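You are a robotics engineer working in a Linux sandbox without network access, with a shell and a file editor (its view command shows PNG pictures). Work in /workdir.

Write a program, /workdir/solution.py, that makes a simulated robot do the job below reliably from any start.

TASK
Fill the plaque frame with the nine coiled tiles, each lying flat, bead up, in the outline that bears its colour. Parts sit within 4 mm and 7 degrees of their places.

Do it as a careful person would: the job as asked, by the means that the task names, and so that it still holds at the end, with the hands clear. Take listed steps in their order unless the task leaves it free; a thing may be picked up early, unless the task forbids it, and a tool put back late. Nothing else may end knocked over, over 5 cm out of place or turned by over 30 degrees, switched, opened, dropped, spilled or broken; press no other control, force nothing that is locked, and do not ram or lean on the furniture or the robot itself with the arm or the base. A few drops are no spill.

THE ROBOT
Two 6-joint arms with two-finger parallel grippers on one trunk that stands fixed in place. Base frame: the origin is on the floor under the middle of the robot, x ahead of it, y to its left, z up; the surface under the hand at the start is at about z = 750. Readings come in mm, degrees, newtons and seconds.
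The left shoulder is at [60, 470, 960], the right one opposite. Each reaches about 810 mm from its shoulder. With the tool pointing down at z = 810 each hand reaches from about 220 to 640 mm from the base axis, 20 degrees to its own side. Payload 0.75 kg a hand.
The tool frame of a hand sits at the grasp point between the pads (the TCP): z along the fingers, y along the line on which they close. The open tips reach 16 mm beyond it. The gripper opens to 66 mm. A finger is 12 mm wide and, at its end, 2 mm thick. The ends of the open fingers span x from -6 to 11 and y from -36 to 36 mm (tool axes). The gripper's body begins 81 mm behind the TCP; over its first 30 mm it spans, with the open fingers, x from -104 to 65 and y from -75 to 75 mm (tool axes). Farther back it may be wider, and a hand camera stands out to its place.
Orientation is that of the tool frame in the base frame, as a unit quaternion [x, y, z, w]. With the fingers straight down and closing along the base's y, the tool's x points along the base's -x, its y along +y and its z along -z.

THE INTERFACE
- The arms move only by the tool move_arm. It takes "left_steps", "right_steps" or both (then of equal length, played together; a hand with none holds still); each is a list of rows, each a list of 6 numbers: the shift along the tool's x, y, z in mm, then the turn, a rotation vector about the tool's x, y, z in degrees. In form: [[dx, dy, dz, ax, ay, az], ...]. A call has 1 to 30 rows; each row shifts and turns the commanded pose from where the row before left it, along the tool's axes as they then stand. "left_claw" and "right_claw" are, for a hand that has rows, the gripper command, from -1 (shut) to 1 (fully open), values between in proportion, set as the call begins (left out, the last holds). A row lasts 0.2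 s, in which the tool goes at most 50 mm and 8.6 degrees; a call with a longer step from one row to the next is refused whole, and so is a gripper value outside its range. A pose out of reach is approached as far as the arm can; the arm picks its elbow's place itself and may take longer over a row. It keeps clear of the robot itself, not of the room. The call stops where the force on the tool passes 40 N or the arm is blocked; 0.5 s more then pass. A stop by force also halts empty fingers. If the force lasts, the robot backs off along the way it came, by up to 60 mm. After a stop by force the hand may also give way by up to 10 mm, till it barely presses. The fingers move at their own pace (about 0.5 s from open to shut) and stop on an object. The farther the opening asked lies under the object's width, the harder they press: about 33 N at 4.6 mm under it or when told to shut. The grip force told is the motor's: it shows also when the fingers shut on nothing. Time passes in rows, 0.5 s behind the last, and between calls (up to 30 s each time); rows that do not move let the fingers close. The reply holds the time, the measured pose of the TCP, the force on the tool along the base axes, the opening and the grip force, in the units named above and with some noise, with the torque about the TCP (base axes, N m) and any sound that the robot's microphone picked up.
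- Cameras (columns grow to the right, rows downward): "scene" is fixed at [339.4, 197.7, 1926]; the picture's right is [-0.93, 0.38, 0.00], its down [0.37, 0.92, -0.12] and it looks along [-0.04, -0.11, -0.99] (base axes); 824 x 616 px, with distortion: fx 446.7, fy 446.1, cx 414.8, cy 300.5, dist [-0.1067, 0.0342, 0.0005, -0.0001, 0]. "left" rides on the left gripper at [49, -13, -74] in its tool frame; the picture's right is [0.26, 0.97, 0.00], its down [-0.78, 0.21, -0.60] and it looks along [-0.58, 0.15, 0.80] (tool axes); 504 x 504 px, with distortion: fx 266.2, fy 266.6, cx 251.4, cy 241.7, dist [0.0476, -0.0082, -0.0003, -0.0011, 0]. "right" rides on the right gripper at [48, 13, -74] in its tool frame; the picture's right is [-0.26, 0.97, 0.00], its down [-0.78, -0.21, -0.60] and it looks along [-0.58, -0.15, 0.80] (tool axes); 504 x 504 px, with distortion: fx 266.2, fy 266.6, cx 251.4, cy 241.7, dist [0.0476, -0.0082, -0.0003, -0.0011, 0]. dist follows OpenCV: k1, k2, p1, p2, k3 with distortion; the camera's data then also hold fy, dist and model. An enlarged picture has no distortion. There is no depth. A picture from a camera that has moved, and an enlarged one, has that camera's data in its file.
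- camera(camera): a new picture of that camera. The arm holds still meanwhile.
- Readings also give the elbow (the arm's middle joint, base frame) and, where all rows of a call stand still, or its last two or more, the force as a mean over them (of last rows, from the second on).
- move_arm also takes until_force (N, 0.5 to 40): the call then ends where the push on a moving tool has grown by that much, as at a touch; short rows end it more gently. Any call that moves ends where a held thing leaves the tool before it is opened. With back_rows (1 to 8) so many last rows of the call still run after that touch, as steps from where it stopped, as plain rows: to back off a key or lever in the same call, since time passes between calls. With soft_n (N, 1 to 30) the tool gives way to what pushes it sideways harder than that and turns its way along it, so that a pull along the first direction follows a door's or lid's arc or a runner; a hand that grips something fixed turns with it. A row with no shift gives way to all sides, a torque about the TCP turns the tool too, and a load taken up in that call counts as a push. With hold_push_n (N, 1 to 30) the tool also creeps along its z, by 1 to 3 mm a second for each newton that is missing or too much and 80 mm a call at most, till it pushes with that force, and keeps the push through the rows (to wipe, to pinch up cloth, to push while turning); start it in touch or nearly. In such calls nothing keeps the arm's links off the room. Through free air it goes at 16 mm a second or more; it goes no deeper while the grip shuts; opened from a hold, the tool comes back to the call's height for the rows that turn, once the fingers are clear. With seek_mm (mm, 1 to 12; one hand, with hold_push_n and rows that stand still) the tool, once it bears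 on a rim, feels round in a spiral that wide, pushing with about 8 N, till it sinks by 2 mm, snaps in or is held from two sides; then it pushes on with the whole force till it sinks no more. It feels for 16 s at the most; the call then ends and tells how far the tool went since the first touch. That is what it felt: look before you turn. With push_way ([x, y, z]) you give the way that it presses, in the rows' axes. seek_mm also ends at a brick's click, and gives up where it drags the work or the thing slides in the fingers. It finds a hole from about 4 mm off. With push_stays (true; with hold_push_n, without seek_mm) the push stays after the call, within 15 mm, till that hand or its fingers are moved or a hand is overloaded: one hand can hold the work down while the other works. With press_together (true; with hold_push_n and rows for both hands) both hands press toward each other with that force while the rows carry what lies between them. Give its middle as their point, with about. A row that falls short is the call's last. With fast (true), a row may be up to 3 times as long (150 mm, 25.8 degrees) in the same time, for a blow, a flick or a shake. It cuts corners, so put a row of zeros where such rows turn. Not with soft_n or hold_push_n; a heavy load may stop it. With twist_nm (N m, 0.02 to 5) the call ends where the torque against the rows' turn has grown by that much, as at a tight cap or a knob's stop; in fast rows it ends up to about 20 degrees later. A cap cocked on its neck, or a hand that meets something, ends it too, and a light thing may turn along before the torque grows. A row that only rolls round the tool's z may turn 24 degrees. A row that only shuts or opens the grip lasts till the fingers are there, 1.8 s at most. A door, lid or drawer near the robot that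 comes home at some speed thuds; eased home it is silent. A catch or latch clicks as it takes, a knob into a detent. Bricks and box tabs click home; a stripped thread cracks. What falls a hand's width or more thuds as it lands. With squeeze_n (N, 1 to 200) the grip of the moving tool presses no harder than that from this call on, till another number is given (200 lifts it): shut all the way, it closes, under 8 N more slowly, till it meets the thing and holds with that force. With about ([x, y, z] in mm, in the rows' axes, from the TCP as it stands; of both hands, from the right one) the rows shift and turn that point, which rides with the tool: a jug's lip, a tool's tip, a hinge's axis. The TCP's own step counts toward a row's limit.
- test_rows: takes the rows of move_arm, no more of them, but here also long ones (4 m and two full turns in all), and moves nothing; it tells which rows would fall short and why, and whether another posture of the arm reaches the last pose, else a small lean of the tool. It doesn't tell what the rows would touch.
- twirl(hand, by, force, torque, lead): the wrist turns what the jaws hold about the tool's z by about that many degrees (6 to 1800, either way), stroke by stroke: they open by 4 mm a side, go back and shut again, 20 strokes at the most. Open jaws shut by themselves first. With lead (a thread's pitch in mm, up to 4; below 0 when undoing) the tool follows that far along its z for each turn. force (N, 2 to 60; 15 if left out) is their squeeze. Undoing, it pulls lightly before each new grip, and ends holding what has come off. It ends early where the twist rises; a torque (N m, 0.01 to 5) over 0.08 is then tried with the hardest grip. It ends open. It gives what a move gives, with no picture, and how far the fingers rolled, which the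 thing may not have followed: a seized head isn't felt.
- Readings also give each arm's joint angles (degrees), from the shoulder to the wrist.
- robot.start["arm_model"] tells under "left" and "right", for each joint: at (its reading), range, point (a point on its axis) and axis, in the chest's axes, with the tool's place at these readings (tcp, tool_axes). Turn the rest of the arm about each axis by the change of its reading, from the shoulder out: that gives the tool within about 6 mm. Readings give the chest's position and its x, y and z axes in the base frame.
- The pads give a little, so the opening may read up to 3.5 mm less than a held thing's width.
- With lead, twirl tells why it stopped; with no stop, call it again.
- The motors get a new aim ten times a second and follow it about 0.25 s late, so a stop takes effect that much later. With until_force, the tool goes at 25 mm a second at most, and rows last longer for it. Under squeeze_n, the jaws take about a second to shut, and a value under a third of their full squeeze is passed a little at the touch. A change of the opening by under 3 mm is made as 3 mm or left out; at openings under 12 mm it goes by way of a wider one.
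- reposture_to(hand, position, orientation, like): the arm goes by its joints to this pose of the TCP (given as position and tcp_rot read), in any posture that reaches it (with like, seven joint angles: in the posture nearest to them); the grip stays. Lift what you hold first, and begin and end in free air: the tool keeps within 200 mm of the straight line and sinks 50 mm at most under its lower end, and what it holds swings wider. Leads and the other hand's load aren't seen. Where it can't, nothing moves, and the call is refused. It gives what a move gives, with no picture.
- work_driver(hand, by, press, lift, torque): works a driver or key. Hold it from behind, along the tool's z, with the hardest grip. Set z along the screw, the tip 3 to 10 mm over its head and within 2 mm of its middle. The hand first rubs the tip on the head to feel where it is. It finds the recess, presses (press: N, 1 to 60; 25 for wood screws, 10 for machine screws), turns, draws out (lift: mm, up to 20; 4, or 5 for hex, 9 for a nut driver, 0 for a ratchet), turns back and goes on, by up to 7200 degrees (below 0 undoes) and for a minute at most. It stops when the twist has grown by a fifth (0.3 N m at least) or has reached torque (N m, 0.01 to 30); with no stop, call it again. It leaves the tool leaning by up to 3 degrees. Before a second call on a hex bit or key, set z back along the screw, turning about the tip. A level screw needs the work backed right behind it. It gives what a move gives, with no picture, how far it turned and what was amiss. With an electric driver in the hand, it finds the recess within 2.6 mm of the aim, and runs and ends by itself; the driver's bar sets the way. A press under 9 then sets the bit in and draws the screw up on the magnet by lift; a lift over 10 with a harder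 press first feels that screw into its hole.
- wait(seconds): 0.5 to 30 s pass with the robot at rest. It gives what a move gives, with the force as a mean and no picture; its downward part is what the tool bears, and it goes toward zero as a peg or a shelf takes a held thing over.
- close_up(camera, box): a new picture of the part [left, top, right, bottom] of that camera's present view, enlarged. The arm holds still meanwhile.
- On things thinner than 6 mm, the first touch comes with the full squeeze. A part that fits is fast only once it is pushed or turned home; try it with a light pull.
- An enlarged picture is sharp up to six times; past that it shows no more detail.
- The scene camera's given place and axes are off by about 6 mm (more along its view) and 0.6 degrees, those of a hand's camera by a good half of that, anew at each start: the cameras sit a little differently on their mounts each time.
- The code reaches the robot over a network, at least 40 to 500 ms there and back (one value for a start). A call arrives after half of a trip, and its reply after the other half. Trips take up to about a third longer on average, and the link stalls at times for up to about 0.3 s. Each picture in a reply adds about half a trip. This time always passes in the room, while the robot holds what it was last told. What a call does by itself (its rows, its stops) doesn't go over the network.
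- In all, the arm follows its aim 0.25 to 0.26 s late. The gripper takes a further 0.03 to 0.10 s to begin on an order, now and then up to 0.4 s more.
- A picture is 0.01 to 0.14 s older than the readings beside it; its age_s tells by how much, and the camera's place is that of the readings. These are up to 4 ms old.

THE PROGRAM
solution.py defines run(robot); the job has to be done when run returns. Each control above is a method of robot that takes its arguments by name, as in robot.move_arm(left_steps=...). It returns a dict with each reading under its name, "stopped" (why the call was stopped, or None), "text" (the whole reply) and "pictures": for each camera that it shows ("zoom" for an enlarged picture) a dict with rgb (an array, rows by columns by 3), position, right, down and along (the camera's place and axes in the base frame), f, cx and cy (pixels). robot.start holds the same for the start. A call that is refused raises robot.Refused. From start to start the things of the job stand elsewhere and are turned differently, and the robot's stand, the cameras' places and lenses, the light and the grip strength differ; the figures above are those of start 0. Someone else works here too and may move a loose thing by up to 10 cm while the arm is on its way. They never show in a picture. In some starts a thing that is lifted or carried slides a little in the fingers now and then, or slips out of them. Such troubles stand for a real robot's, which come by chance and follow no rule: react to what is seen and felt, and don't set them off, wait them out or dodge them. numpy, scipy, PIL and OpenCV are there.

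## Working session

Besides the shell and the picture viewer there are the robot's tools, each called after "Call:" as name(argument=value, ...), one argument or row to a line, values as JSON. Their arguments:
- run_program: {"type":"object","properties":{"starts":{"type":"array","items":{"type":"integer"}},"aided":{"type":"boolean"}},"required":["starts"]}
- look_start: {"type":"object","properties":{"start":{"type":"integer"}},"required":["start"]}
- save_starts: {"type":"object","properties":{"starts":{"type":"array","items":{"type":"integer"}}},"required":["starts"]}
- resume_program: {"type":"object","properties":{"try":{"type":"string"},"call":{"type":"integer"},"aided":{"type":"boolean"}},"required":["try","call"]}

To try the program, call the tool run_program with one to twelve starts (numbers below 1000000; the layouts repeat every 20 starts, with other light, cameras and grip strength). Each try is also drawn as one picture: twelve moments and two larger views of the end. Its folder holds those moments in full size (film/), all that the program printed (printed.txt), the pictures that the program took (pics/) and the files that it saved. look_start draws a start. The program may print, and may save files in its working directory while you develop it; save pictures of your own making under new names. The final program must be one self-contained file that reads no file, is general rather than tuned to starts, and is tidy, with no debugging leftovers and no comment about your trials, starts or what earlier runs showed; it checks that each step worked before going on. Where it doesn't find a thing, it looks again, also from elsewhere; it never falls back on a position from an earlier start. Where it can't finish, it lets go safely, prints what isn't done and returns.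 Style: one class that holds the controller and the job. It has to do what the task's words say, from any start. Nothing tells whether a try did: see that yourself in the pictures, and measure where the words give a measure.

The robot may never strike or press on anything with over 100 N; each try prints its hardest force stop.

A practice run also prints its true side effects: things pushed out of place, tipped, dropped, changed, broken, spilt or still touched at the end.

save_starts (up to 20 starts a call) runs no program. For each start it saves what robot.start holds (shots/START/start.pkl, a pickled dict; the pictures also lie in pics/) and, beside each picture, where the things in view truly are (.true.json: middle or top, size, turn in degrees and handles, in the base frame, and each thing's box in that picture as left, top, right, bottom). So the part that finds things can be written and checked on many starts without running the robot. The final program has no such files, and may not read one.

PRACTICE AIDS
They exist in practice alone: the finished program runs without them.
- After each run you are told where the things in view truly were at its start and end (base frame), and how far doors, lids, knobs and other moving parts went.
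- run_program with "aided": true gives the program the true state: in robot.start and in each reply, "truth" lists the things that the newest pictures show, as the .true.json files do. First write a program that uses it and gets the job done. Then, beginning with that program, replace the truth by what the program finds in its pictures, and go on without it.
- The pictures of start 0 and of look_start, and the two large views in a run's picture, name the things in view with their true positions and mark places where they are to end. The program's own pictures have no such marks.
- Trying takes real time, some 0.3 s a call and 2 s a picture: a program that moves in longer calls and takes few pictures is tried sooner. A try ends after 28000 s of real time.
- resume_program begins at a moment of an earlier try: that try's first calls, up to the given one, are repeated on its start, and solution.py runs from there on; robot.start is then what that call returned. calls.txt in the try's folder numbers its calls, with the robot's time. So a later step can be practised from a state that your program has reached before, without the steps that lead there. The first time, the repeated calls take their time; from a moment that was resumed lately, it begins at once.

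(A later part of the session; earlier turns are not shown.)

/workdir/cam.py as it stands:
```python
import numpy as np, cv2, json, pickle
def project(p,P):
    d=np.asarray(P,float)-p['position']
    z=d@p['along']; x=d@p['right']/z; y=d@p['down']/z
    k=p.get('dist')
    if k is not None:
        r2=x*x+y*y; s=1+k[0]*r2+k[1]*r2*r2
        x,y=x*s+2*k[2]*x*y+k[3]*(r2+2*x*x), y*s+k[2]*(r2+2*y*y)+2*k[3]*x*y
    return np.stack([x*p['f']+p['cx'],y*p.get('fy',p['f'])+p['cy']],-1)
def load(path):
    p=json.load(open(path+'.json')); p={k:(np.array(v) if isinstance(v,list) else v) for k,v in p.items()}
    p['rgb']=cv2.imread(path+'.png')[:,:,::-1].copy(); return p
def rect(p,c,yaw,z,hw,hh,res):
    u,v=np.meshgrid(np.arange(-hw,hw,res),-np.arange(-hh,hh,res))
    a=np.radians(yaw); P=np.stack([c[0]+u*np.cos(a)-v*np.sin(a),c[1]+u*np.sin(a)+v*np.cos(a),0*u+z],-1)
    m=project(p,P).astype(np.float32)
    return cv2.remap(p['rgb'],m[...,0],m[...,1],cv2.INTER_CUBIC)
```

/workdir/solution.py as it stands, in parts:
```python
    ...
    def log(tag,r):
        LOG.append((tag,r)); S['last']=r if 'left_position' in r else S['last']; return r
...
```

```bash
cd /workdir; cat > model0.py <<'EOF'
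import numpy as np
G=np.array([[(-93,69),(-19.7,69),(21.8,69),(93,69)],[(-93,29.8),(-37.7,16.7),(38.9,30.7),(93,13.6)],[(-93,-11.9),(-23.8,-30.05),(24,-15.95),(93,-33.1)],[(-93,-69),(-41.7,-69),(39.9,-69),(93,-69)]],float)
NAMES=['beige','purple','pink','blue','red','white','brown','yellow','green']
TRUTH=['brown','yellow','green','blue','red','white','beige','purple','pink']
def cell(i):
    r,c=divmod(i,3); return np.array([G[r+1,c],G[r+1,c+1],G[r,c+1],G[r,c]])
def lines(P):
    t=np.roll(P,-1,0)-P; t/=np.linalg.norm(t,axis=1)[:,None]; n=np.c_[-t[:,1],t[:,0]]; return n,(n*P).sum(1)
def corners(n,c): return np.array([np.linalg.solve(n[[i-1,i]],c[[i-1,i]]) for i in range(4)])
def inset(P,g):
    n,c=lines(P); return corners(n,c+g)
def centroid(P):
    Q=np.roll(P,-1,0); w=P[:,0]*Q[:,1]-P[:,1]*Q[:,0]; return ((P+Q)*w[:,None]).sum(0)/3/w.sum()
EOF
python3 -c "
from model0 import *
from cam import *
np.set_printoptions(precision=2,suppress=True)
x,V=pickle.load(open('plq.pkl','rb')); D=x[16:34].reshape(9,2)*.984
for i in range(9): print(NAMES[i],centroid(cell(i)),cell(i).mean(0),D[i],np.ptp(inset(cell(i),.6),axis=0))
L=pickle.load(open('runs/004_start10/log.pkl','rb'))
T=[t for t in json.load(open('shots/10/pics/000_scene.true.json'))['things'] if t['name']=='coiled tile']
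ims=[]
for g,r in L:
    if g[0]=='tile':
        t=T[g[1]]; p=r['pictures']['zoom']; c=np.array(t['centre'][:2])+[11.6,0.3]
        im=rect(p,c,t['yaw'],765,46,38,0.18); im=(255*(im/np.percentile(im,99.5)).clip(0,1)**.8).astype(np.uint8); ims.append(im)
cv2.imwrite('v/a.png',np.vstack([np.hstack(ims[i:i+3]) for i in (6,3,0)])[:,:,::-1])
"
```

```text
beige [-58.96  46.85] [-60.85  46.12] [-58.74  46.67] [71.86 50.99]
purple [-0.27 43.99] [ 0.82 46.35] [-0.37 43.85] [74.84 50.93]
pink [63.66 46.56] [61.68 45.58] [63.43 46.41] [69.68 53.98]
blue [-61.56   0.28] [-61.88   1.14] [-61.41   0.27] [67.72 58.24]
red [-0.37  1.99] [0.35 0.35] [-0.41  2.04] [74.96 59.24]
white [61.65 -1.97] [62.23 -1.19] [61.34 -1.89] [67.63 62.28]
brown [-64.19 -43.38] [-62.88 -44.99] [-63.96 -43.36] [67.76 55.72]
yellow [  1.65 -47.8 ] [ -0.4 -46. ] [  1.54 -47.62] [79.86 51.71]
green [ 60.58 -45.72] [ 62.48 -46.76] [ 60.26 -45.59] [67.52 51.61]
```

View /workdir/v/a.png

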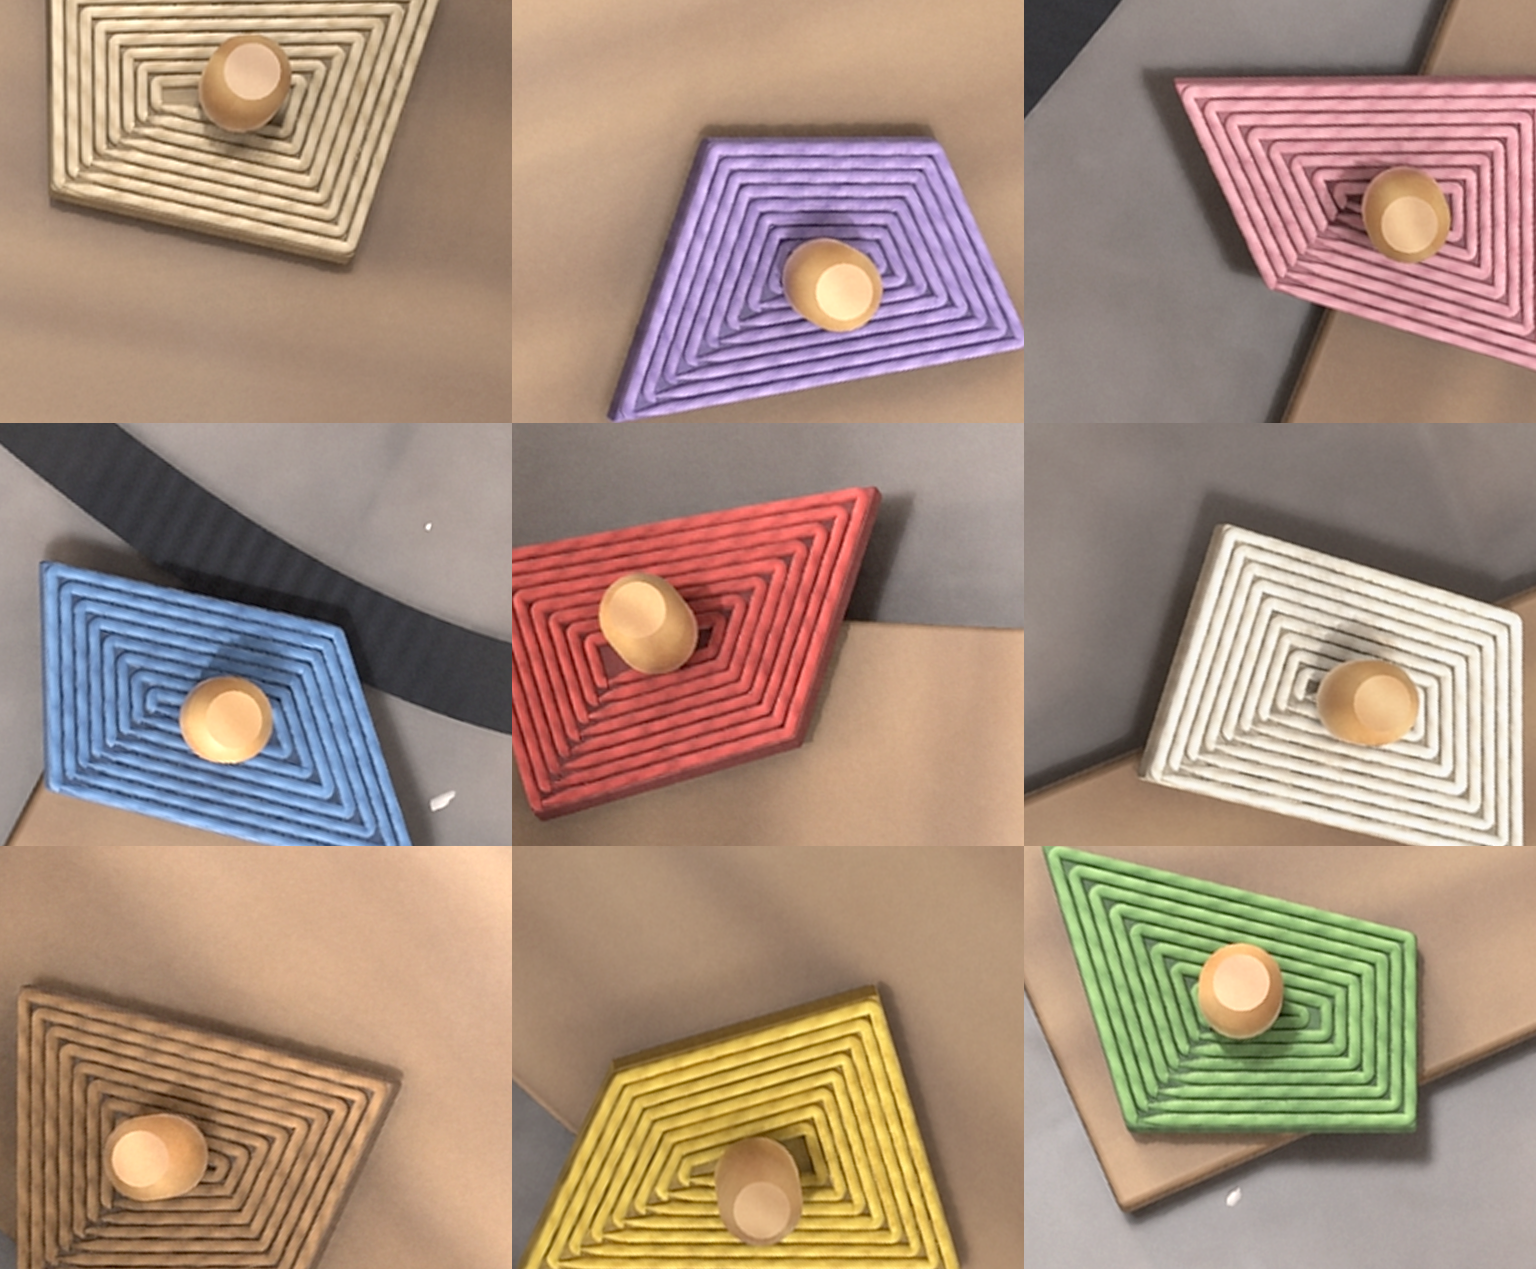

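```bash
cd /workdir; mkdir -p src; cat > src/a_geometry.py <<'EOF'
"""Fills the plaque frame with the nine coiled tiles.

Lengths are in mm, angles in degrees, and poses are 4 x 4 matrices.
"""
from collections import namedtuple
from functools import lru_cache

import cv2
import numpy as np
from scipy.optimize import linear_sum_assignment, minimize
from scipy.spatial.transform import Rotation

# The plaque, in its own axes: the origin is in the middle of its floor.
MESH = np.array([[(-92.8, 68.8), (-19.8, 68.8), (21.9, 68.8), (92.8, 68.8)],
                 [(-92.8, 29.8), (-37.8, 16.7), (39.0, 30.7), (92.8, 13.7)],
                 [(-92.8, -11.9), (-23.8, -30.1), (24.0, -16.0), (92.8, -33.1)],
                 [(-92.8, -68.8), (-41.7, -68.8), (39.9, -68.8), (92.8, -68.8)]])
COLOURS = ("beige", "purple", "pink", "blue", "red", "white", "brown", "yellow", "green")
PAPER = np.array([92.1, 68.1])        # half sizes of the printed sheet,
WALLS = np.array([94.5, 70.5])        # of the opening
OUTSIDE = np.array([105.5, 81.5])     # and of the whole frame
RIM = 10.0
TABLE_Z, FLOOR_Z, BOARD_Z = 750.0, 756.0, 758.0

# A tile, in its own axes: the origin is on its underside, under the bead.
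INSET = 0.55                          # by so much it is smaller than its outline
THICKNESS, HEIGHT, BEAD_RADIUS = 8.0, 25.0, 7.6
CORD_Z, CORD_PITCH, CORD_FIRST = 7.0, 2.5, 1.25

Tile = namedtuple("Tile", "colour home corners normals offsets")


# ---------------------------------------------------------------- geometry

def pose(position=(0, 0, 0), turn=(0, 0, 0)):
    """The pose with this position and this rotation vector."""
    result = np.eye(4)
    result[:3, :3] = cv2.Rodrigues(np.radians(np.asarray(turn, float)))[0]
    result[:3, 3] = position
    return result


def flat_pose(x, y, z, yaw):
    return pose((x, y, z), (0, 0, yaw))


def inverse(matrix):
    result = np.eye(4)
    result[:3, :3] = matrix[:3, :3].T
    result[:3, 3] = -matrix[:3, :3].T @ matrix[:3, 3]
    return result


def apply(matrix, points):
    return np.asarray(points, float) @ matrix[:3, :3].T + matrix[:3, 3]


def turn_of(matrix):
    return np.degrees(Rotation.from_matrix(matrix[:3, :3]).as_rotvec())


def yaw_of(matrix):
    return np.degrees(np.arctan2(matrix[1, 0] - matrix[0, 1], matrix[0, 0] + matrix[1, 1]))


def tilt_of(matrix):
    return np.degrees(np.arccos(np.clip(matrix[2, 2], -1, 1)))


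def difference(goal, now):
    """The shift and the turn from one pose to another, in the axes that both are given in."""
    return np.r_[goal[:3, 3] - now[:3, 3], turn_of(goal @ inverse(now))]


def at_height(points, z):
    return np.concatenate([points, np.full(points.shape[:-1] + (1,), z)], -1)


def unit(vectors):
    return vectors / np.linalg.norm(vectors, axis=-1, keepdims=True)


def make_tile(index):
    """The tile that belongs in one outline of the plaque."""
    row, column = divmod(index, 3)
    cell = MESH[[row + 1, row + 1, row, row], [column, column + 1, column + 1, column]]
    following = np.roll(cell, -1, 0)
    areas = cell[:, 0] * following[:, 1] - cell[:, 1] * following[:, 0]
    home = areas @ (cell + following) / (3 * areas.sum())
    normals = unit(following - cell) @ np.array([[0, 1], [-1, 0]])
    offsets = (normals * (cell - home)).sum(1) + INSET
    corners = np.array([np.linalg.solve(normals[[i - 1, i]], offsets[[i - 1, i]]) for i in range(4)])
    return Tile(COLOURS[index], home, corners, normals, offsets)


TILES = {colour: make_tile(index) for index, colour in enumerate(COLOURS)}


def insets(tile, points):
    """How far points in a tile's plane lie inside each of its four edges."""
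    return points[..., :2] @ tile.normals.T - tile.offsets


EOF
cat > src/b_vision.py <<'EOF'
# ---------------------------------------------------------------- pictures

# A picture with the pose of its camera. For a hand's camera, hand holds the
# tool's pose in the camera's axes and the opening of the fingers.
View = namedtuple("View", "rgb camera lens hand")
Fit = namedtuple("Fit", "pose score seen")
Marks = namedtuple("Marks", "points normals shifts weights")
PIXEL = 0.4


def make_view(picture):
    camera = np.eye(4)
    axes = np.array([picture["right"], picture["down"], picture["along"]], float).T
    camera[:3, :3] = Rotation.from_matrix(axes).as_matrix()
    camera[:3, 3] = picture["position"]
    lens = (picture["f"], picture.get("fy", picture["f"]), picture["cx"], picture["cy"],
            *picture.get("dist", np.zeros(5))[:4])
    return View(np.asarray(picture["rgb"], np.float32), camera, lens, None)


def project(view, frame, points):
    """The pixels of points that are given in the axes of a frame."""
    fx, fy, cx, cy, k1, k2, p1, p2 = view.lens
    local = apply(inverse(view.camera) @ frame, points)
    depth = np.maximum(local[..., 2], 1e-3)
    x, y = np.clip(local[..., 0] / depth, -1.6, 1.6), np.clip(local[..., 1] / depth, -1.6, 1.6)
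    r2 = x * x + y * y
    radial = 1 + r2 * (k1 + k2 * r2)
    return np.stack([fx * (x * radial + 2 * p1 * x * y + p2 * (r2 + 2 * x * x)) + cx,
                     fy * (y * radial + 2 * p2 * x * y + p1 * (r2 + 2 * y * y)) + cy], -1)


def in_sight(view, frame, points):
    """Which points lie in the picture and are not behind the camera's own fingers."""
    pixels = project(view, frame, points)
    seen = (pixels > 1).all(-1) & (pixels < np.array(view.rgb.shape[1::-1]) - 2).all(-1)
    if view.hand is not None:
        tool, opening = view.hand
        eye = inverse(tool)[:3, 3]
        rays = apply(inverse(view.camera @ tool) @ frame, points) - eye
        for z, front in ((17.5, 8.0), (-10.0, 15.0), (-40.0, 24.0)):
            crossing = eye + rays * ((z - eye[2]) / np.maximum(rays[..., 2:], 1e-3))
            seen &= (crossing[..., 0] > front) | (np.abs(crossing[..., 1]) < opening / 2 - 2)
    return seen


def sample(view, frame, points):
    """The colours at a two-dimensional array of points."""
    pixels = project(view, frame, points).astype(np.float32)
    return cv2.remap(view.rgb, pixels[..., 0], pixels[..., 1], cv2.INTER_CUBIC,
                     borderMode=cv2.BORDER_REPLICATE).clip(0, 255)


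@lru_cache(maxsize=32)
def grid(half_x, half_y, z=0.0, step=PIXEL):
    """Points of a plane, with x along the columns and y along the rows."""
    x, y = (np.arange(-round(half / step), round(half / step) + 1) * step for half in (half_x, half_y))
    return at_height(np.stack(np.meshgrid(x, y), -1), z)


def blur(image, size, step=PIXEL):
    if np.iscomplexobj(image):
        return blur(image.real, size, step) + 1j * blur(image.imag, size, step)
    return cv2.GaussianBlur(np.ascontiguousarray(image, np.float32), (0, 0), size / step)


def stripes(colours, step=PIXEL):
    """The part of a plane's brightness that varies as finely as the cords, at even contrast."""
    brightness = np.log(colours.mean(-1) + 15)
    band = blur(brightness, 0.35, step) - blur(brightness, 0.8, step)
    return band / np.sqrt(blur(band * band, 1.8, step) + 0.006 ** 2)


def grain(colours, step=PIXEL):
    """The direction of fine stripes as a doubled angle; the length is near 1 for clear ones."""
    brightness = np.log(colours.mean(-1) + 15)
    band = blur(brightness, 0.35, step) - blur(brightness, 0.8, step)
    down, across = np.gradient(band, step)
    slope = across + 1j * down
    return blur(slope * slope, 1.2, step) / (blur(np.abs(slope) ** 2, 1.2, step) + 0.015 ** 2)


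def behind_tile(tile, eye, points):
    """Which points a tile or its bead hides from an eye; both are given in the tile's axes."""
    rays = (eye - points) / (eye[2] - points[..., 2:])
    hidden = np.zeros(points.shape[:-1], bool)
    for z in (0.0, THICKNESS):
        crossing = points + rays * (z - points[..., 2:])
        hidden |= (points[..., 2] < z + 2) & (insets(tile, crossing).min(-1) > -1.5)
    return hidden | behind_bead(eye, points)


def behind_bead(eye, points):
    rays = (eye - points) / (eye[2] - points[..., 2:])
    z = points[..., 2] - (points * rays)[..., :2].sum(-1) / ((rays[..., :2] ** 2).sum(-1) + 1e-9)
    nearest = points + rays * (np.clip(z, THICKNESS + 2, HEIGHT - 2) - points[..., 2])[..., None]
    return np.hypot(nearest[..., 0], nearest[..., 1]) < BEAD_RADIUS + 1.5


def unhidden(view, frame, points, others):
    """Which points are in sight, given other tiles as (tile, pose) pairs."""
    seen = in_sight(view, frame, points)
    for tile, place in others:
        back = inverse(place)
        seen &= ~behind_tile(tile, apply(back, view.camera[:3, 3]), apply(back @ frame, points))
    return seen


def cord_points(tile, step=1.6):
    """Points spread over a tile's coil, and the direction across the cord at each."""
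    points = grid(48, 38, CORD_Z, step).reshape(-1, 3)
    depths = insets(tile, points)
    keep = (depths.min(1) > 0.5) & (np.hypot(points[:, 0], points[:, 1]) > BEAD_RADIUS + 2)
    return points[keep], tile.normals[depths[keep].argmin(1)]


def match_grain(field, step, points, normals, yaws):
    """Finds the shift and the yaw at which the normals at these points agree best with a grain field."""
    half = int(np.linalg.norm(points, axis=1).max() / step) + 2
    image = np.dstack([field.real, field.imag]).astype(np.float32)
    best = (-1.0, np.zeros(2), 0.0)
    for yaw in yaws:
        spin = np.exp(1j * np.radians(yaw))
        places = (points[:, 0] + 1j * points[:, 1]) * spin / step
        doubled = ((normals[:, 0] + 1j * normals[:, 1]) * spin) ** 2
        pattern = np.zeros((2 * half + 1, 2 * half + 1, 2), np.float32)
        np.add.at(pattern, (np.rint(places.imag).astype(int) + half, np.rint(places.real).astype(int) + half),
                  np.c_[doubled.real, doubled.imag])
        scores = cv2.matchTemplate(image, pattern, cv2.TM_CCORR) / len(points)
        _, score, _, place = cv2.minMaxLoc(scores)
        if score > best[0]:
            best = (score, (np.array(place) + half - (np.array(field.shape[::-1]) - 1) / 2) * step, yaw)
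    return best


def search_plane(view, frame, points, normals, reach, yaws, others=()):
    """Slides and turns a frame in its own plane until marks on it match the picture's grain."""
    half = 1.2 * (int((np.linalg.norm(points[:, :2], axis=1).max() + reach) / 1.2) + 3)
    plane = grid(half, half, float(np.median(points[:, 2])))
    field = grain(sample(view, frame, plane))[::3, ::3] * unhidden(view, frame, plane[::3, ::3], others)
    score, shift, yaw = match_grain(field, 3 * PIXEL, points[:, :2], normals, yaws)
    return frame @ flat_pose(*shift, 0, yaw), score


def mark_jacobian(eye, marks):
    """How marks seem to shift along their normals as the frame that bears them shifts and turns."""
    rays = marks.points - eye
    lever = at_height(marks.normals, 0.0)
    lever[:, 2] = -(marks.normals * rays[:, :2]).sum(1) / rays[:, 2]
    return np.c_[lever, np.radians(np.cross(marks.points, lever))]


def solve_step(jacobian, shifts, weights, spread, pull, stiffness):
    """A robust least-squares step, drawn toward pull with the given stiffness matrix."""
    step = np.zeros(jacobian.shape[1])
    for width in (4 * spread, 2 * spread, spread):
        robust = weights / (1 + ((shifts - jacobian @ step) / width) ** 2)
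        step = np.linalg.solve(jacobian.T @ (jacobian * robust[:, None]) + stiffness,
                               jacobian.T @ (robust * shifts) + stiffness @ pull)
    return step


def read_cords(view, tile, place, others=()):
    """The phase of the cords against their model, as complex numbers on a coarse grid for each edge."""
    plane = grid(48, 38.4, CORD_Z)
    coarse = plane[::4, ::4]
    depths = insets(tile, plane)
    eye = apply(inverse(place), view.camera[:3, 3])
    seen = unhidden(view, place, coarse, others) & ~behind_bead(eye, coarse)
    usable = cv2.resize(seen.astype(np.float32), plane.shape[1::-1]) * np.clip(depths.min(-1) - 1.0, 0, 1)
    waves = stripes(sample(view, place, plane)) * np.exp(-2j * np.pi * (depths.min(-1) - CORD_FIRST) / CORD_PITCH)
    phases, areas = [], []
    for edge in range(4):
        area = usable * (depths.argmin(-1) == edge)
        phases.append(blur(waves * area, 1.5)[::4, ::4] * (area[::4, ::4] > 0.5))
        areas.append(blur(area, 1.5)[::4, ::4] * (area[::4, ::4] > 0.5))
    return coarse, np.array(phases), np.array(areas)


def cord_marks(view, tile, place, others=()):
    """Marks on a tile whose pose is known to half a cord, and how well its cords agree with that pose."""
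    points, phases, areas = read_cords(view, tile, place, others)
    edge, row, column = np.nonzero(areas > 0.4)
    found = phases[edge, row, column]
    marks = Marks(points[row, column], tile.normals[edge], -np.angle(found) * CORD_PITCH / (2 * np.pi),
                  np.abs(found) ** 2)
    return marks, found.real.sum() / (0.7 * areas[edge, row, column].sum() + 10)


def align_slopes(view, tile, place, span, others):
    """Corrects a tile's distance, tilt and yaw from the spacing and direction of its cords."""
    points, phases, _ = read_cords(view, tile, place, others)
    eye = apply(inverse(place), view.camera[:3, 3])
    centre = np.array([0, 0, CORD_Z])
    rows, shifts, weights = [], [], []
    for edge in range(4):
        marks = Marks(points.reshape(-1, 3) - centre, np.tile(tile.normals[edge], (points[..., 0].size, 1)), 0, 0)
        full = mark_jacobian(eye - centre, marks).reshape(points.shape[:2] + (6,))
        jacobian = np.dstack([full[..., :3] @ (eye - centre) / 100, full[..., 3:]])
        for near, far in ((np.s_[:-span], np.s_[span:]), (np.s_[:, :-span], np.s_[:, span:])):
            product = phases[edge][far] * phases[edge][near].conj()
            keep = np.abs(product) > 0.02
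            rows.append((jacobian[far] - jacobian[near])[keep])
            shifts.append(-np.angle(product[keep]) * CORD_PITCH / (2 * np.pi))
            weights.append(np.abs(product[keep]))
    step = solve_step(np.concatenate(rows), np.concatenate(shifts), np.concatenate(weights), 0.1 * span,
                      np.zeros(4), np.diag([1e-3, 5e-4, 5e-4, 1e-4]) * span ** 2)
    return place @ pose(centre + (eye - centre) * step[0] / 100, step[1:]) @ pose(-centre)


def align_shift(view, tile, place, others, reach=4.0):
    """Slides a tile in its plane to where the cords and the edge of its colour match best."""
    plane = grid(48, 38.4, CORD_Z)
    wide = grid(48 + reach, 38.4 + reach, CORD_Z)
    depth = insets(tile, plane).min(-1)
    eye = apply(inverse(place), view.camera[:3, 3])
    colours = sample(view, place, wide)
    seen = unhidden(view, place, wide, others) & ~behind_bead(eye, wide)
    inner = seen & (insets(tile, wide).min(-1) > reach)
    if inner.sum() < 200:
        return place
    smooth = blur(colours, 0.8) + 15
    hue = np.log(smooth / smooth.mean(-1, keepdims=True))
    alike = np.exp(-((hue - np.median(hue[inner], 0)) ** 2).sum(-1) / 0.25 ** 2)
    pattern = np.cos(2 * np.pi * (depth - CORD_FIRST) / CORD_PITCH) * (depth > 0.5)
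    scores = cv2.matchTemplate((stripes(colours) * seen * (0.3 + 0.7 * alike)).astype(np.float32),
                               pattern.astype(np.float32), cv2.TM_CCORR)
    return place @ pose((*(np.array(cv2.minMaxLoc(scores)[3]) * PIXEL - reach), 0))


def refine_tile(view, tile, place, others=()):
    """The exact pose of a tile that is placed to about 3 mm."""
    for span in (2, 3, 5):
        place = align_slopes(view, tile, place, span, others)
    place = align_shift(view, tile, place, others)
    for _ in range(3):
        marks, score = cord_marks(view, tile, place, others)
        jacobian = mark_jacobian(apply(inverse(place), view.camera[:3, 3]), marks)
        step = solve_step(jacobian, marks.shifts, marks.weights, 0.2, np.zeros(6), np.eye(6) * 0.003)
        place = place @ pose(step[:3], step[3:])
    return Fit(place, score, len(marks.points) / len(cord_points(tile)[0]))


def fit_tile(view, tile, guess, reach, turn, others=()):
    """Finds a tile within reach and turn of a guessed pose."""
    points, normals = cord_points(tile)
    place, _ = search_plane(view, guess, points, normals, reach, np.arange(-turn, turn + 1, 4.0), others)
    for span in (1, 2, 2):
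        place = align_slopes(view, tile, place, span, others)
    place, _ = search_plane(view, place, points, normals, 5, [0], others)
    return refine_tile(view, tile, place, others)


EOF
cat > lib.py <<'EOF'
import glob,pickle,json,time
exec(''.join(open(f).read() for f in sorted(glob.glob('/workdir/src/[a-y]_*.py'))))
np.set_printoptions(precision=2,suppress=True,linewidth=200)
TRUTH=['brown','yellow','green','blue','red','white','beige','purple','pink']
def truth(s):
    th=json.load(open(f'/workdir/shots/{s%20}/pics/000_scene.true.json'))['things']; out={}
    for c,t in zip(TRUTH,[t for t in th if t['name']=='coiled tile']):
        k=TILES[c].corners; out[c]=(flat_pose(*t['centre'][:2],t['centre'][2]-12,t['yaw'])@pose((*-(k.max(0)+k.min(0))/2,0)),t['tilt'])
    t=[t for t in th if t['name']=='plaque frame'][0]; out['plaque']=(flat_pose(*t['centre'][:2],FLOOR_Z,t['yaw']),0)
    return out
def quat_pose(r,h):
    T=np.eye(4); T[:3,:3]=Rotation.from_quat(r[h+'_tcp_rot']).as_matrix(); T[:3,3]=r[h+'_position']; return T
def draw(view,items,k=1):
    im=cv2.resize(view.rgb.astype(np.uint8)[:,:,::-1],None,fx=k,fy=k,interpolation=cv2.INTER_CUBIC).copy()
    for tile,T in items:
        a=np.linspace(0,6.283,20)
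        for P in (at_height(tile.corners,CORD_Z),at_height(tile.corners,0.),np.c_[4.8*np.cos(a),4.8*np.sin(a),0*a+HEIGHT]):
            u=(project(view,T,P)+.5)*k-.5
            cv2.polylines(im,[np.rint(u*16).astype(np.int32)],True,(255,255,0),1,cv2.LINE_AA,4)
    return im
EOF
cat > t1.py <<'EOF'
from lib import *
out=[]
for s in (1,10):
    tr=truth(s); last=None
    for g,r in pickle.load(open(f'runs/004_start{s}/log.pkl','rb')):
        if g[0]=='move': last=r
        if g[0] in('tile','htile'):
            v=make_view(list(r['pictures'].values())[0]); c=TRUTH[g[1]]
            if g[0]=='htile': v=v._replace(hand=(inverse(v.camera)@quat_pose(last,g[2]),66))
            t=time.time(); f=fit_tile(v,TILES[c],tr[c][0],25,8); t=time.time()-t
            m,_=cord_marks(v,TILES[c],f.pose)
            print(s,g,c,tr[c][1],'score %.2f seen %.2f t %.2f'%(f.score,f.seen,t),difference(f.pose,tr[c][0]),'rms %.2f'%np.sqrt(np.average(m.shifts**2,weights=m.weights)))
            out.append((s,g,c,v,f))
pickle.dump([(s,g,c,tuple(v),tuple(f)) for s,g,c,v,f in out],open('fits.pkl','wb'))
EOF
python3 t1.py
```

```text
1 ('tile', 0) brown 0 score 0.92 seen 0.84 t 0.18 [ 12.59 -10.63  -2.65  -0.52  -1.29  -0.03] rms 0.05
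1 ('tile', 1) yellow 0 score 0.89 seen 0.82 t 0.16 [ 5.34 -8.47  5.41 -0.41 -0.41 -0.05] rms 0.05
1 ('tile', 2) green 0 score 0.93 seen 0.88 t 0.16 [  9.79 -11.     2.06  -0.97  -1.03  -0.4 ] rms 0.05
1 ('tile', 3) blue 0 score 0.92 seen 0.85 t 0.16 [ 5.17 -8.36  7.56  0.74  0.39 -0.17] rms 0.04
1 ('tile', 4) red 0 score 0.94 seen 0.88 t 0.16 [  9.75 -10.71   2.04  -0.58  -1.4   -0.71] rms 0.06
1 ('tile', 5) white 0 score 0.88 seen 0.87 t 0.16 [  7.51 -10.63   1.45  -0.24  -0.8   -0.45] rms 0.06
1 ('tile', 6) beige 0 score 0.94 seen 0.85 t 0.16 [ 11.88 -11.42  -5.14  -0.46   0.09  -0.16] rms 0.05
1 ('tile', 7) purple 0 score 0.89 seen 0.84 t 0.16 [  8.31 -12.4   -0.63   0.21  -1.12   0.12] rms 0.07
1 ('tile', 8) pink 0 score 0.93 seen 0.84 t 0.16 [ 14.47 -11.2   -8.2    0.33  -1.3    0.15] rms 0.05
1 ('htile', 0, 'left') brown 0 score 0.92 seen 0.83 t 0.16 [ 1.14 -3.76  2.36 -1.52 -0.17  1.3 ] rms 0.06
1 ('htile', 0, 'left') brown 0 score 0.89 seen 0.82 t 0.16 [-1.69 -3.39  2.96 -0.41  0.17  1.52] rms 0.08
1 ('htile', 1, 'right') yellow 0 score 0.90 seen 0.83 t 0.17 [-1.67  6.69  4.22  1.92 -0.22 -3.1 ] rms 0.07
1 ('htile', 1, 'right') yellow 0 score 0.91 seen 0.82 t 0.16 [-2.33  3.26  4.01  2.75 -1.35 -3.26] rms 0.07
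1 ('htile', 2, 'left') green 0 score 0.92 seen 0.84 t 0.16 [ 0.89 -0.42  3.12 -1.26  0.93  0.88] rms 0.05
1 ('htile', 2, 'left') green 0 score 0.88 seen 0.82 t 0.16 [-1.42 -0.29  3.13 -0.83  0.28  0.98] rms 0.07
1 ('htile', 3, 'right') blue 0 score 0.86 seen 0.84 t 0.16 [-5.46  9.03  4.7   3.7   0.46 -1.74] rms 0.08
1 ('htile', 3, 'right') blue 0 score 0.90 seen 0.82 t 0.16 [-3.67  4.98  3.45  4.   -0.31 -1.9 ] rms 0.06
1 ('htile', 4, 'left') red 0 score 0.91 seen 0.85 t 0.16 [ 0.38 -1.6   2.8  -0.61 -0.57  0.99] rms 0.06
1 ('htile', 4, 'left') red 0 score 0.88 seen 0.80 t 0.17 [-2.85 -0.98  4.22  1.36  0.7   1.21] rms 0.09
1 ('htile', 5, 'right') white 0 score 0.86 seen 0.87 t 0.16 [-2.55  7.64  3.44  2.24 -0.34 -3.26] rms 0.06
1 ('htile', 5, 'right') white 0 score 0.87 seen 0.87 t 0.17 [-3.36  4.17  4.09  1.94 -0.36 -3.45] rms 0.08
1 ('htile', 6, 'left') beige 0 score 0.91 seen 0.82 t 0.16 [ 1.41  0.1   2.07 -0.43  1.46  1.38] rms 0.06
1 ('htile', 6, 'left') beige 0 score 0.89 seen 0.82 t 0.17 [-1.63 -0.22  1.72 -0.54  1.33  1.35] rms 0.07
1 ('htile', 7, 'right') purple 0 score 0.89 seen 0.85 t 0.16 [-1.84  7.27  3.43  2.45 -1.05 -2.38] rms 0.07
1 ('htile', 7, 'right') purple 0 score 0.87 seen 0.84 t 0.16 [-2.83  4.03  4.62  1.72  0.28 -2.31] rms 0.08
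1 ('htile', 8, 'left') pink 0 score 0.92 seen 0.82 t 0.17 [ 1.04 -3.1   1.83 -0.3  -0.6   1.57] rms 0.07
1 ('htile', 8, 'left') pink 0 score 0.88 seen 0.76 t 0.17 [-2.09 -2.87  3.37  0.88  1.26  1.35] rms 0.09
10 ('tile', 0) brown 0 score 0.91 seen 0.86 t 0.17 [-3.41 -4.68  9.26 -1.12 -0.38  0.08] rms 0.06
10 ('tile', 1) yellow 0 score 0.93 seen 0.85 t 0.16 [ 0.07 -2.24 12.56 -0.41 -0.41 -0.  ] rms 0.04
10 ('tile', 2) green 0 score 0.94 seen 0.91 t 0.17 [-3.81 -2.89  6.21  2.03  1.27  0.  ] rms 0.05
10 ('tile', 3) blue 11 score 0.92 seen 0.90 t 0.16 [-4.13 -1.52 14.14  3.22 11.12  0.42] rms 0.06
10 ('tile', 4) red 0 score 0.93 seen 0.88 t 0.17 [-5.34 -4.58  7.29  0.97  0.54 -0.17] rms 0.04
10 ('tile', 5) white 0 score 0.92 seen 0.91 t 0.17 [-1.17 -1.63 11.15  0.11 -0.59  0.39] rms 0.05
10 ('tile', 6) beige 0 score 0.94 seen 0.86 t 0.16 [-5.47 -2.57 -0.64  0.54 -0.45  0.53] rms 0.04
10 ('tile', 7) purple 0 score 0.94 seen 0.88 t 0.16 [-3.42 -4.43  2.8  -1.66 -0.7   0.49] rms 0.04
10 ('tile', 8) pink 0 score 0.94 seen 0.85 t 0.17 [-4.28 -2.7   3.22 -2.   -0.37  0.55] rms 0.04
10 ('htile', 0, 'left') brown 0 score 0.87 seen 0.83 t 0.17 [ 1.12 -3.39  0.23  0.14 -1.49  0.9 ] rms 0.08
10 ('htile', 0, 'left') brown 0 score 0.89 seen 0.82 t 0.17 [-1.55 -1.25  1.39  0.84  0.67  1.02] rms 0.08
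10 ('htile', 1, 'right') yellow 0 score 0.91 seen 0.83 t 0.17 [-1.91  6.09  4.41 -0.6  -1.03  1.05] rms 0.06
10 ('htile', 1, 'right') yellow 0 score 0.90 seen 0.83 t 0.17 [-1.79  0.96  4.31  0.13 -1.23  1.24] rms 0.06
10 ('htile', 2, 'left') green 0 score 0.90 seen 0.84 t 0.17 [ 0.13 -3.76  0.28 -1.01 -0.84  0.98] rms 0.08
10 ('htile', 2, 'left') green 0 score 0.87 seen 0.83 t 0.18 [-2.   -1.43  0.9   0.11 -0.94  1.42] rms 0.10
10 ('htile', 3, 'right') blue 11 score 0.69 seen 0.43 t 0.17 [-5.28  6.08  3.56 -0.82  8.93  0.34] rms 0.09
10 ('htile', 3, 'right') blue 11 score 0.74 seen 0.77 t 0.18 [-5.15  0.66  4.55 -1.61  8.59  0.25] rms 0.14
10 ('htile', 4, 'left') red 0 score 0.86 seen 0.84 t 0.18 [-0.7  -3.54  1.79 -1.15 -0.36  0.79] rms 0.09
10 ('htile', 4, 'left') red 0 score 0.86 seen 0.84 t 0.18 [-2.44 -1.07  1.49 -0.34 -1.15  1.05] rms 0.10
10 ('htile', 5, 'right') white 0 score 0.85 seen 0.85 t 0.18 [-2.3   4.43  2.62 -1.74 -1.69  1.09] rms 0.06
10 ('htile', 5, 'right') white 0 score 0.87 seen 0.84 t 0.18 [-1.99 -0.1   2.27 -0.99 -1.93  1.02] rms 0.05
10 ('htile', 6, 'left') beige 0 score 0.84 seen 0.83 t 0.17 [ 0.42 -1.14  0.77 -1.4  -1.77  1.29] rms 0.10
10 ('htile', 6, 'left') beige 0 score 0.80 seen 0.82 t 0.18 [-1.66  0.82  0.99  0.36 -0.11  1.85] rms 0.11
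10 ('htile', 7, 'right') purple 0 score 0.87 seen 0.66 t 0.18 [-3.36  6.73  3.86 -0.21 -1.48  1.12] rms 0.06
10 ('htile', 7, 'right') purple 0 score 0.86 seen 0.80 t 0.18 [-3.24  1.95  3.53 -0.03 -2.1   1.16] rms 0.06
10 ('htile', 8, 'left') pink 0 score 0.89 seen 0.82 t 0.19 [ 0.97 -3.16 -0.19  0.59 -0.2   1.53] rms 0.06
10 ('htile', 8, 'left') pink 0 score 0.88 seen 0.80 t 0.18 [-1.7  -1.48  0.33 -0.15  0.58  1.49] rms 0.08
```

```bash
cd /workdir; cat > t2.py <<'EOF'
from lib import *
F=[(s,g,c,View(*v),Fit(*f)) for s,g,c,v,f in pickle.load(open('fits.pkl','rb'))]
ims=[]
for i in (1,5,10,18,26,37,41,49):
    s,g,c,v,f=F[i]; k=2 if g[0]=='htile' else 1.3
    im=draw(v,[(TILES[c],f.pose)],k); u=(project(v,f.pose,np.array([0,0,8.]))*k).astype(int)
    im=cv2.copyMakeBorder(im,200,200,200,200,0); ims.append(im[u[1]+10:u[1]+390,u[0]+10:u[0]+390])
cv2.imwrite('v/a.png',np.vstack([np.hstack(ims[:4]),np.hstack(ims[4:])]))
# phase residual by inset depth, by edge; first-cord offset
R=[]
for s,g,c,v,f in F:
    m,_=cord_marks(v,TILES[c],f.pose); d=insets(TILES[c],m.points); eye=apply(inverse(f.pose),v.camera[:3,3])
    ray=m.points-eye
    R.append(np.c_[d.min(1),d.argmin(1)+4*COLOURS.index(c),m.shifts,m.weights,(m.normals*ray[:,:2]).sum(1)/-ray[:,2]])
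R=np.concatenate(R)
print([round(np.average(R[k,2],weights=R[k,3]),3) for k in [(R[:,0]>a)&(R[:,0]<=a+3) for a in range(1,21,3)]])
print(np.array([np.average(R[R[:,1]==e,2],weights=R[R[:,1]==e,3]) for e in range(36)]).reshape(9,4))
rng=np.random.default_rng(0)
for tilt,dz in ((5,5),(10,8),(15,10),(20,10)):
    ok=0;n=0
    for s,g,c,v,f in F:
        if g[0]!='htile': continue
        a=rng.uniform(0,6.28); G=f.pose@pose((*rng.uniform(-15,15,2),rng.choice([-1,1])*dz),(tilt*np.cos(a),tilt*np.sin(a),rng.uniform(-6,6)))
        r=fit_tile(v,TILES[c],G,25,8); d=difference(r.pose,f.pose); good=np.abs(d).max()<.6; ok+=good;n+=1
        if not good and r.score>.5: print('  ',s,g,round(r.score,2),round(f.score,2),d)
    print(tilt,dz,ok,n)
EOF
python3 t2.py
```

```text
[np.float64(-0.004), np.float64(0.002), np.float64(0.0), np.float64(0.001), np.float64(0.007), np.float64(0.024), np.float64(0.068)]
[[ 0.    0.    0.    0.02]
 [ 0.01 -0.    0.01 -0.  ]
 [ 0.01  0.    0.02 -0.  ]
 [-0.01  0.   -0.01  0.01]
 [-0.01  0.    0.    0.  ]
 [-0.    0.01 -0.01  0.01]
 [-0.01  0.01 -0.01  0.01]
 [-0.    0.    0.    0.  ]
 [-0.01  0.01 -0.    0.01]]
   1 ('htile', 3, 'right') 0.93 0.86 [ 2.54 -1.36 -0.45  0.29  0.64  0.1 ]
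   1 ('htile', 6, 'left') 0.84 0.91 [-0.63  2.49  0.31 -0.09 -2.32 -0.24]
   1 ('htile', 6, 'left') 0.81 0.89 [-0.95  3.24  1.83  1.71 -0.55  0.04]
5 5 33 36
   1 ('htile', 3, 'right') 0.93 0.86 [ 2.54 -1.36 -0.45  0.29  0.64  0.1 ]
   10 ('htile', 6, 'left') 0.91 0.84 [ 0.17 -2.49 -0.6   1.09  2.17  0.35]
   10 ('htile', 6, 'left') 0.87 0.8 [ 0.26 -3.13 -1.36 -1.3   1.52 -0.18]
   10 ('htile', 8, 'left') 0.78 0.88 [-1.5  -2.12  1.99 -0.27 -0.47  0.14]
10 8 32 36
   1 ('htile', 3, 'right') 0.93 0.86 [ 2.54 -1.36 -0.45  0.29  0.64  0.1 ]
   10 ('htile', 6, 'left') 0.91 0.84 [ 0.17 -2.49 -0.6   1.09  2.17  0.35]
15 10 34 36
   1 ('htile', 3, 'right') 0.93 0.86 [ 2.54 -1.36 -0.45  0.29  0.64  0.1 ]
20 10 35 36
```

View /workdir/v/a.png

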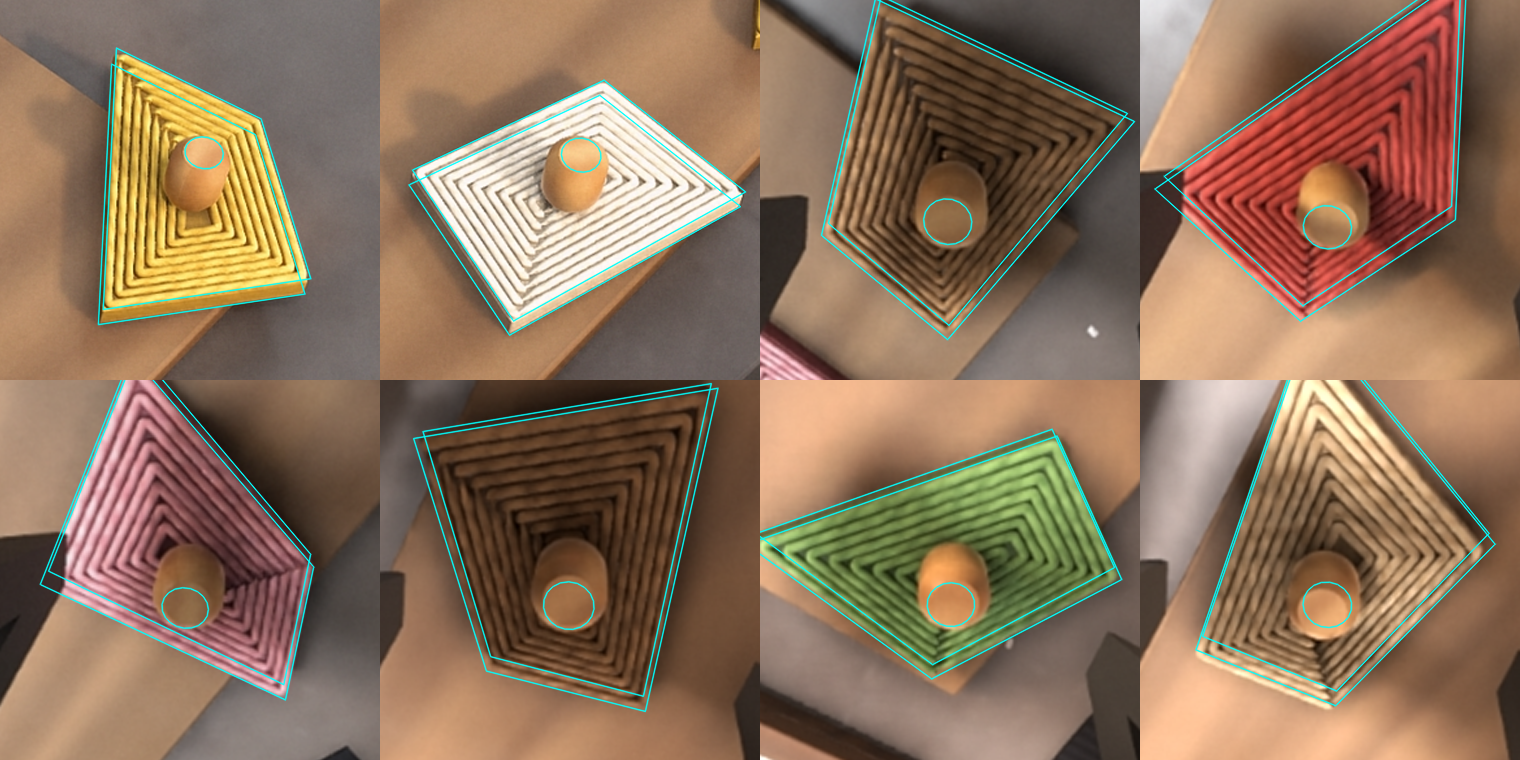

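```bash
cd /workdir; cat > t3.py <<'EOF'
from lib import *
ims=[]
for h in ('left','right'):
    A=[]
    for s in range(20):
        st=pickle.load(open(f'shots/{s}/start.pkl','rb')); v=make_view(st['pictures'][h]); A.append(v.rgb)
        m=inverse(quat_pose(st,h))@v.camera
        if s<3: print(h,m[:3,3],turn_of(m),np.array(v.lens),st[h+'_grip_width'])
    for s in (1,5,9,12):
        st=pickle.load(open(f'shots/{s}/start.pkl','rb')); v=make_view(st['pictures'][h])
        im=cv2.resize((255*(v.rgb[130:280,110:400]/255)**.6).astype(np.uint8)[:,:,::-1],None,fx=2.6,fy=2.6,interpolation=cv2.INTER_CUBIC)
        for P in ((6,33,16),(6,-33,16),(-6,33,16),(-6,-33,16)):
            u=(project(v,quat_pose(st,h),np.array(P))-[110,130]+.5)*2.6; cv2.circle(im,tuple(u.astype(int)),3,(0,0,255),-1)
        ims.append(im)
cv2.imwrite('v/a.png',np.hstack([np.vstack(ims[:3]),np.vstack(ims[4:7])]))
EOF
python3 t3.py
```

```text
left [ 47.97 -12.88 -75.23] [-31.13 -23.88  72.36] [266.2  266.6  251.4  241.7    0.05  -0.01  -0.    -0.  ] 66.1
left [ 47.93 -13.13 -75.53] [-31.1  -23.97  72.54] [266.2  266.6  251.4  241.7    0.05  -0.01  -0.    -0.  ] 65.9
left [ 48.   -12.63 -75.01] [-31.2  -24.    72.36] [266.2  266.6  251.4  241.7    0.05  -0.01  -0.    -0.  ] 66.0
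right [ 48.71  13.74 -73.8 ] [-25.69 -33.34 100.79] [266.2  266.6  251.4  241.7    0.05  -0.01  -0.    -0.  ] 66.1
right [ 47.67  13.99 -74.63] [-25.65 -33.34 100.82] [266.2  266.6  251.4  241.7    0.05  -0.01  -0.    -0.  ] 65.9
right [ 48.82  14.15 -74.41] [-25.63 -33.45 100.82] [266.2  266.6  251.4  241.7    0.05  -0.01  -0.    -0.  ] 66.0
```

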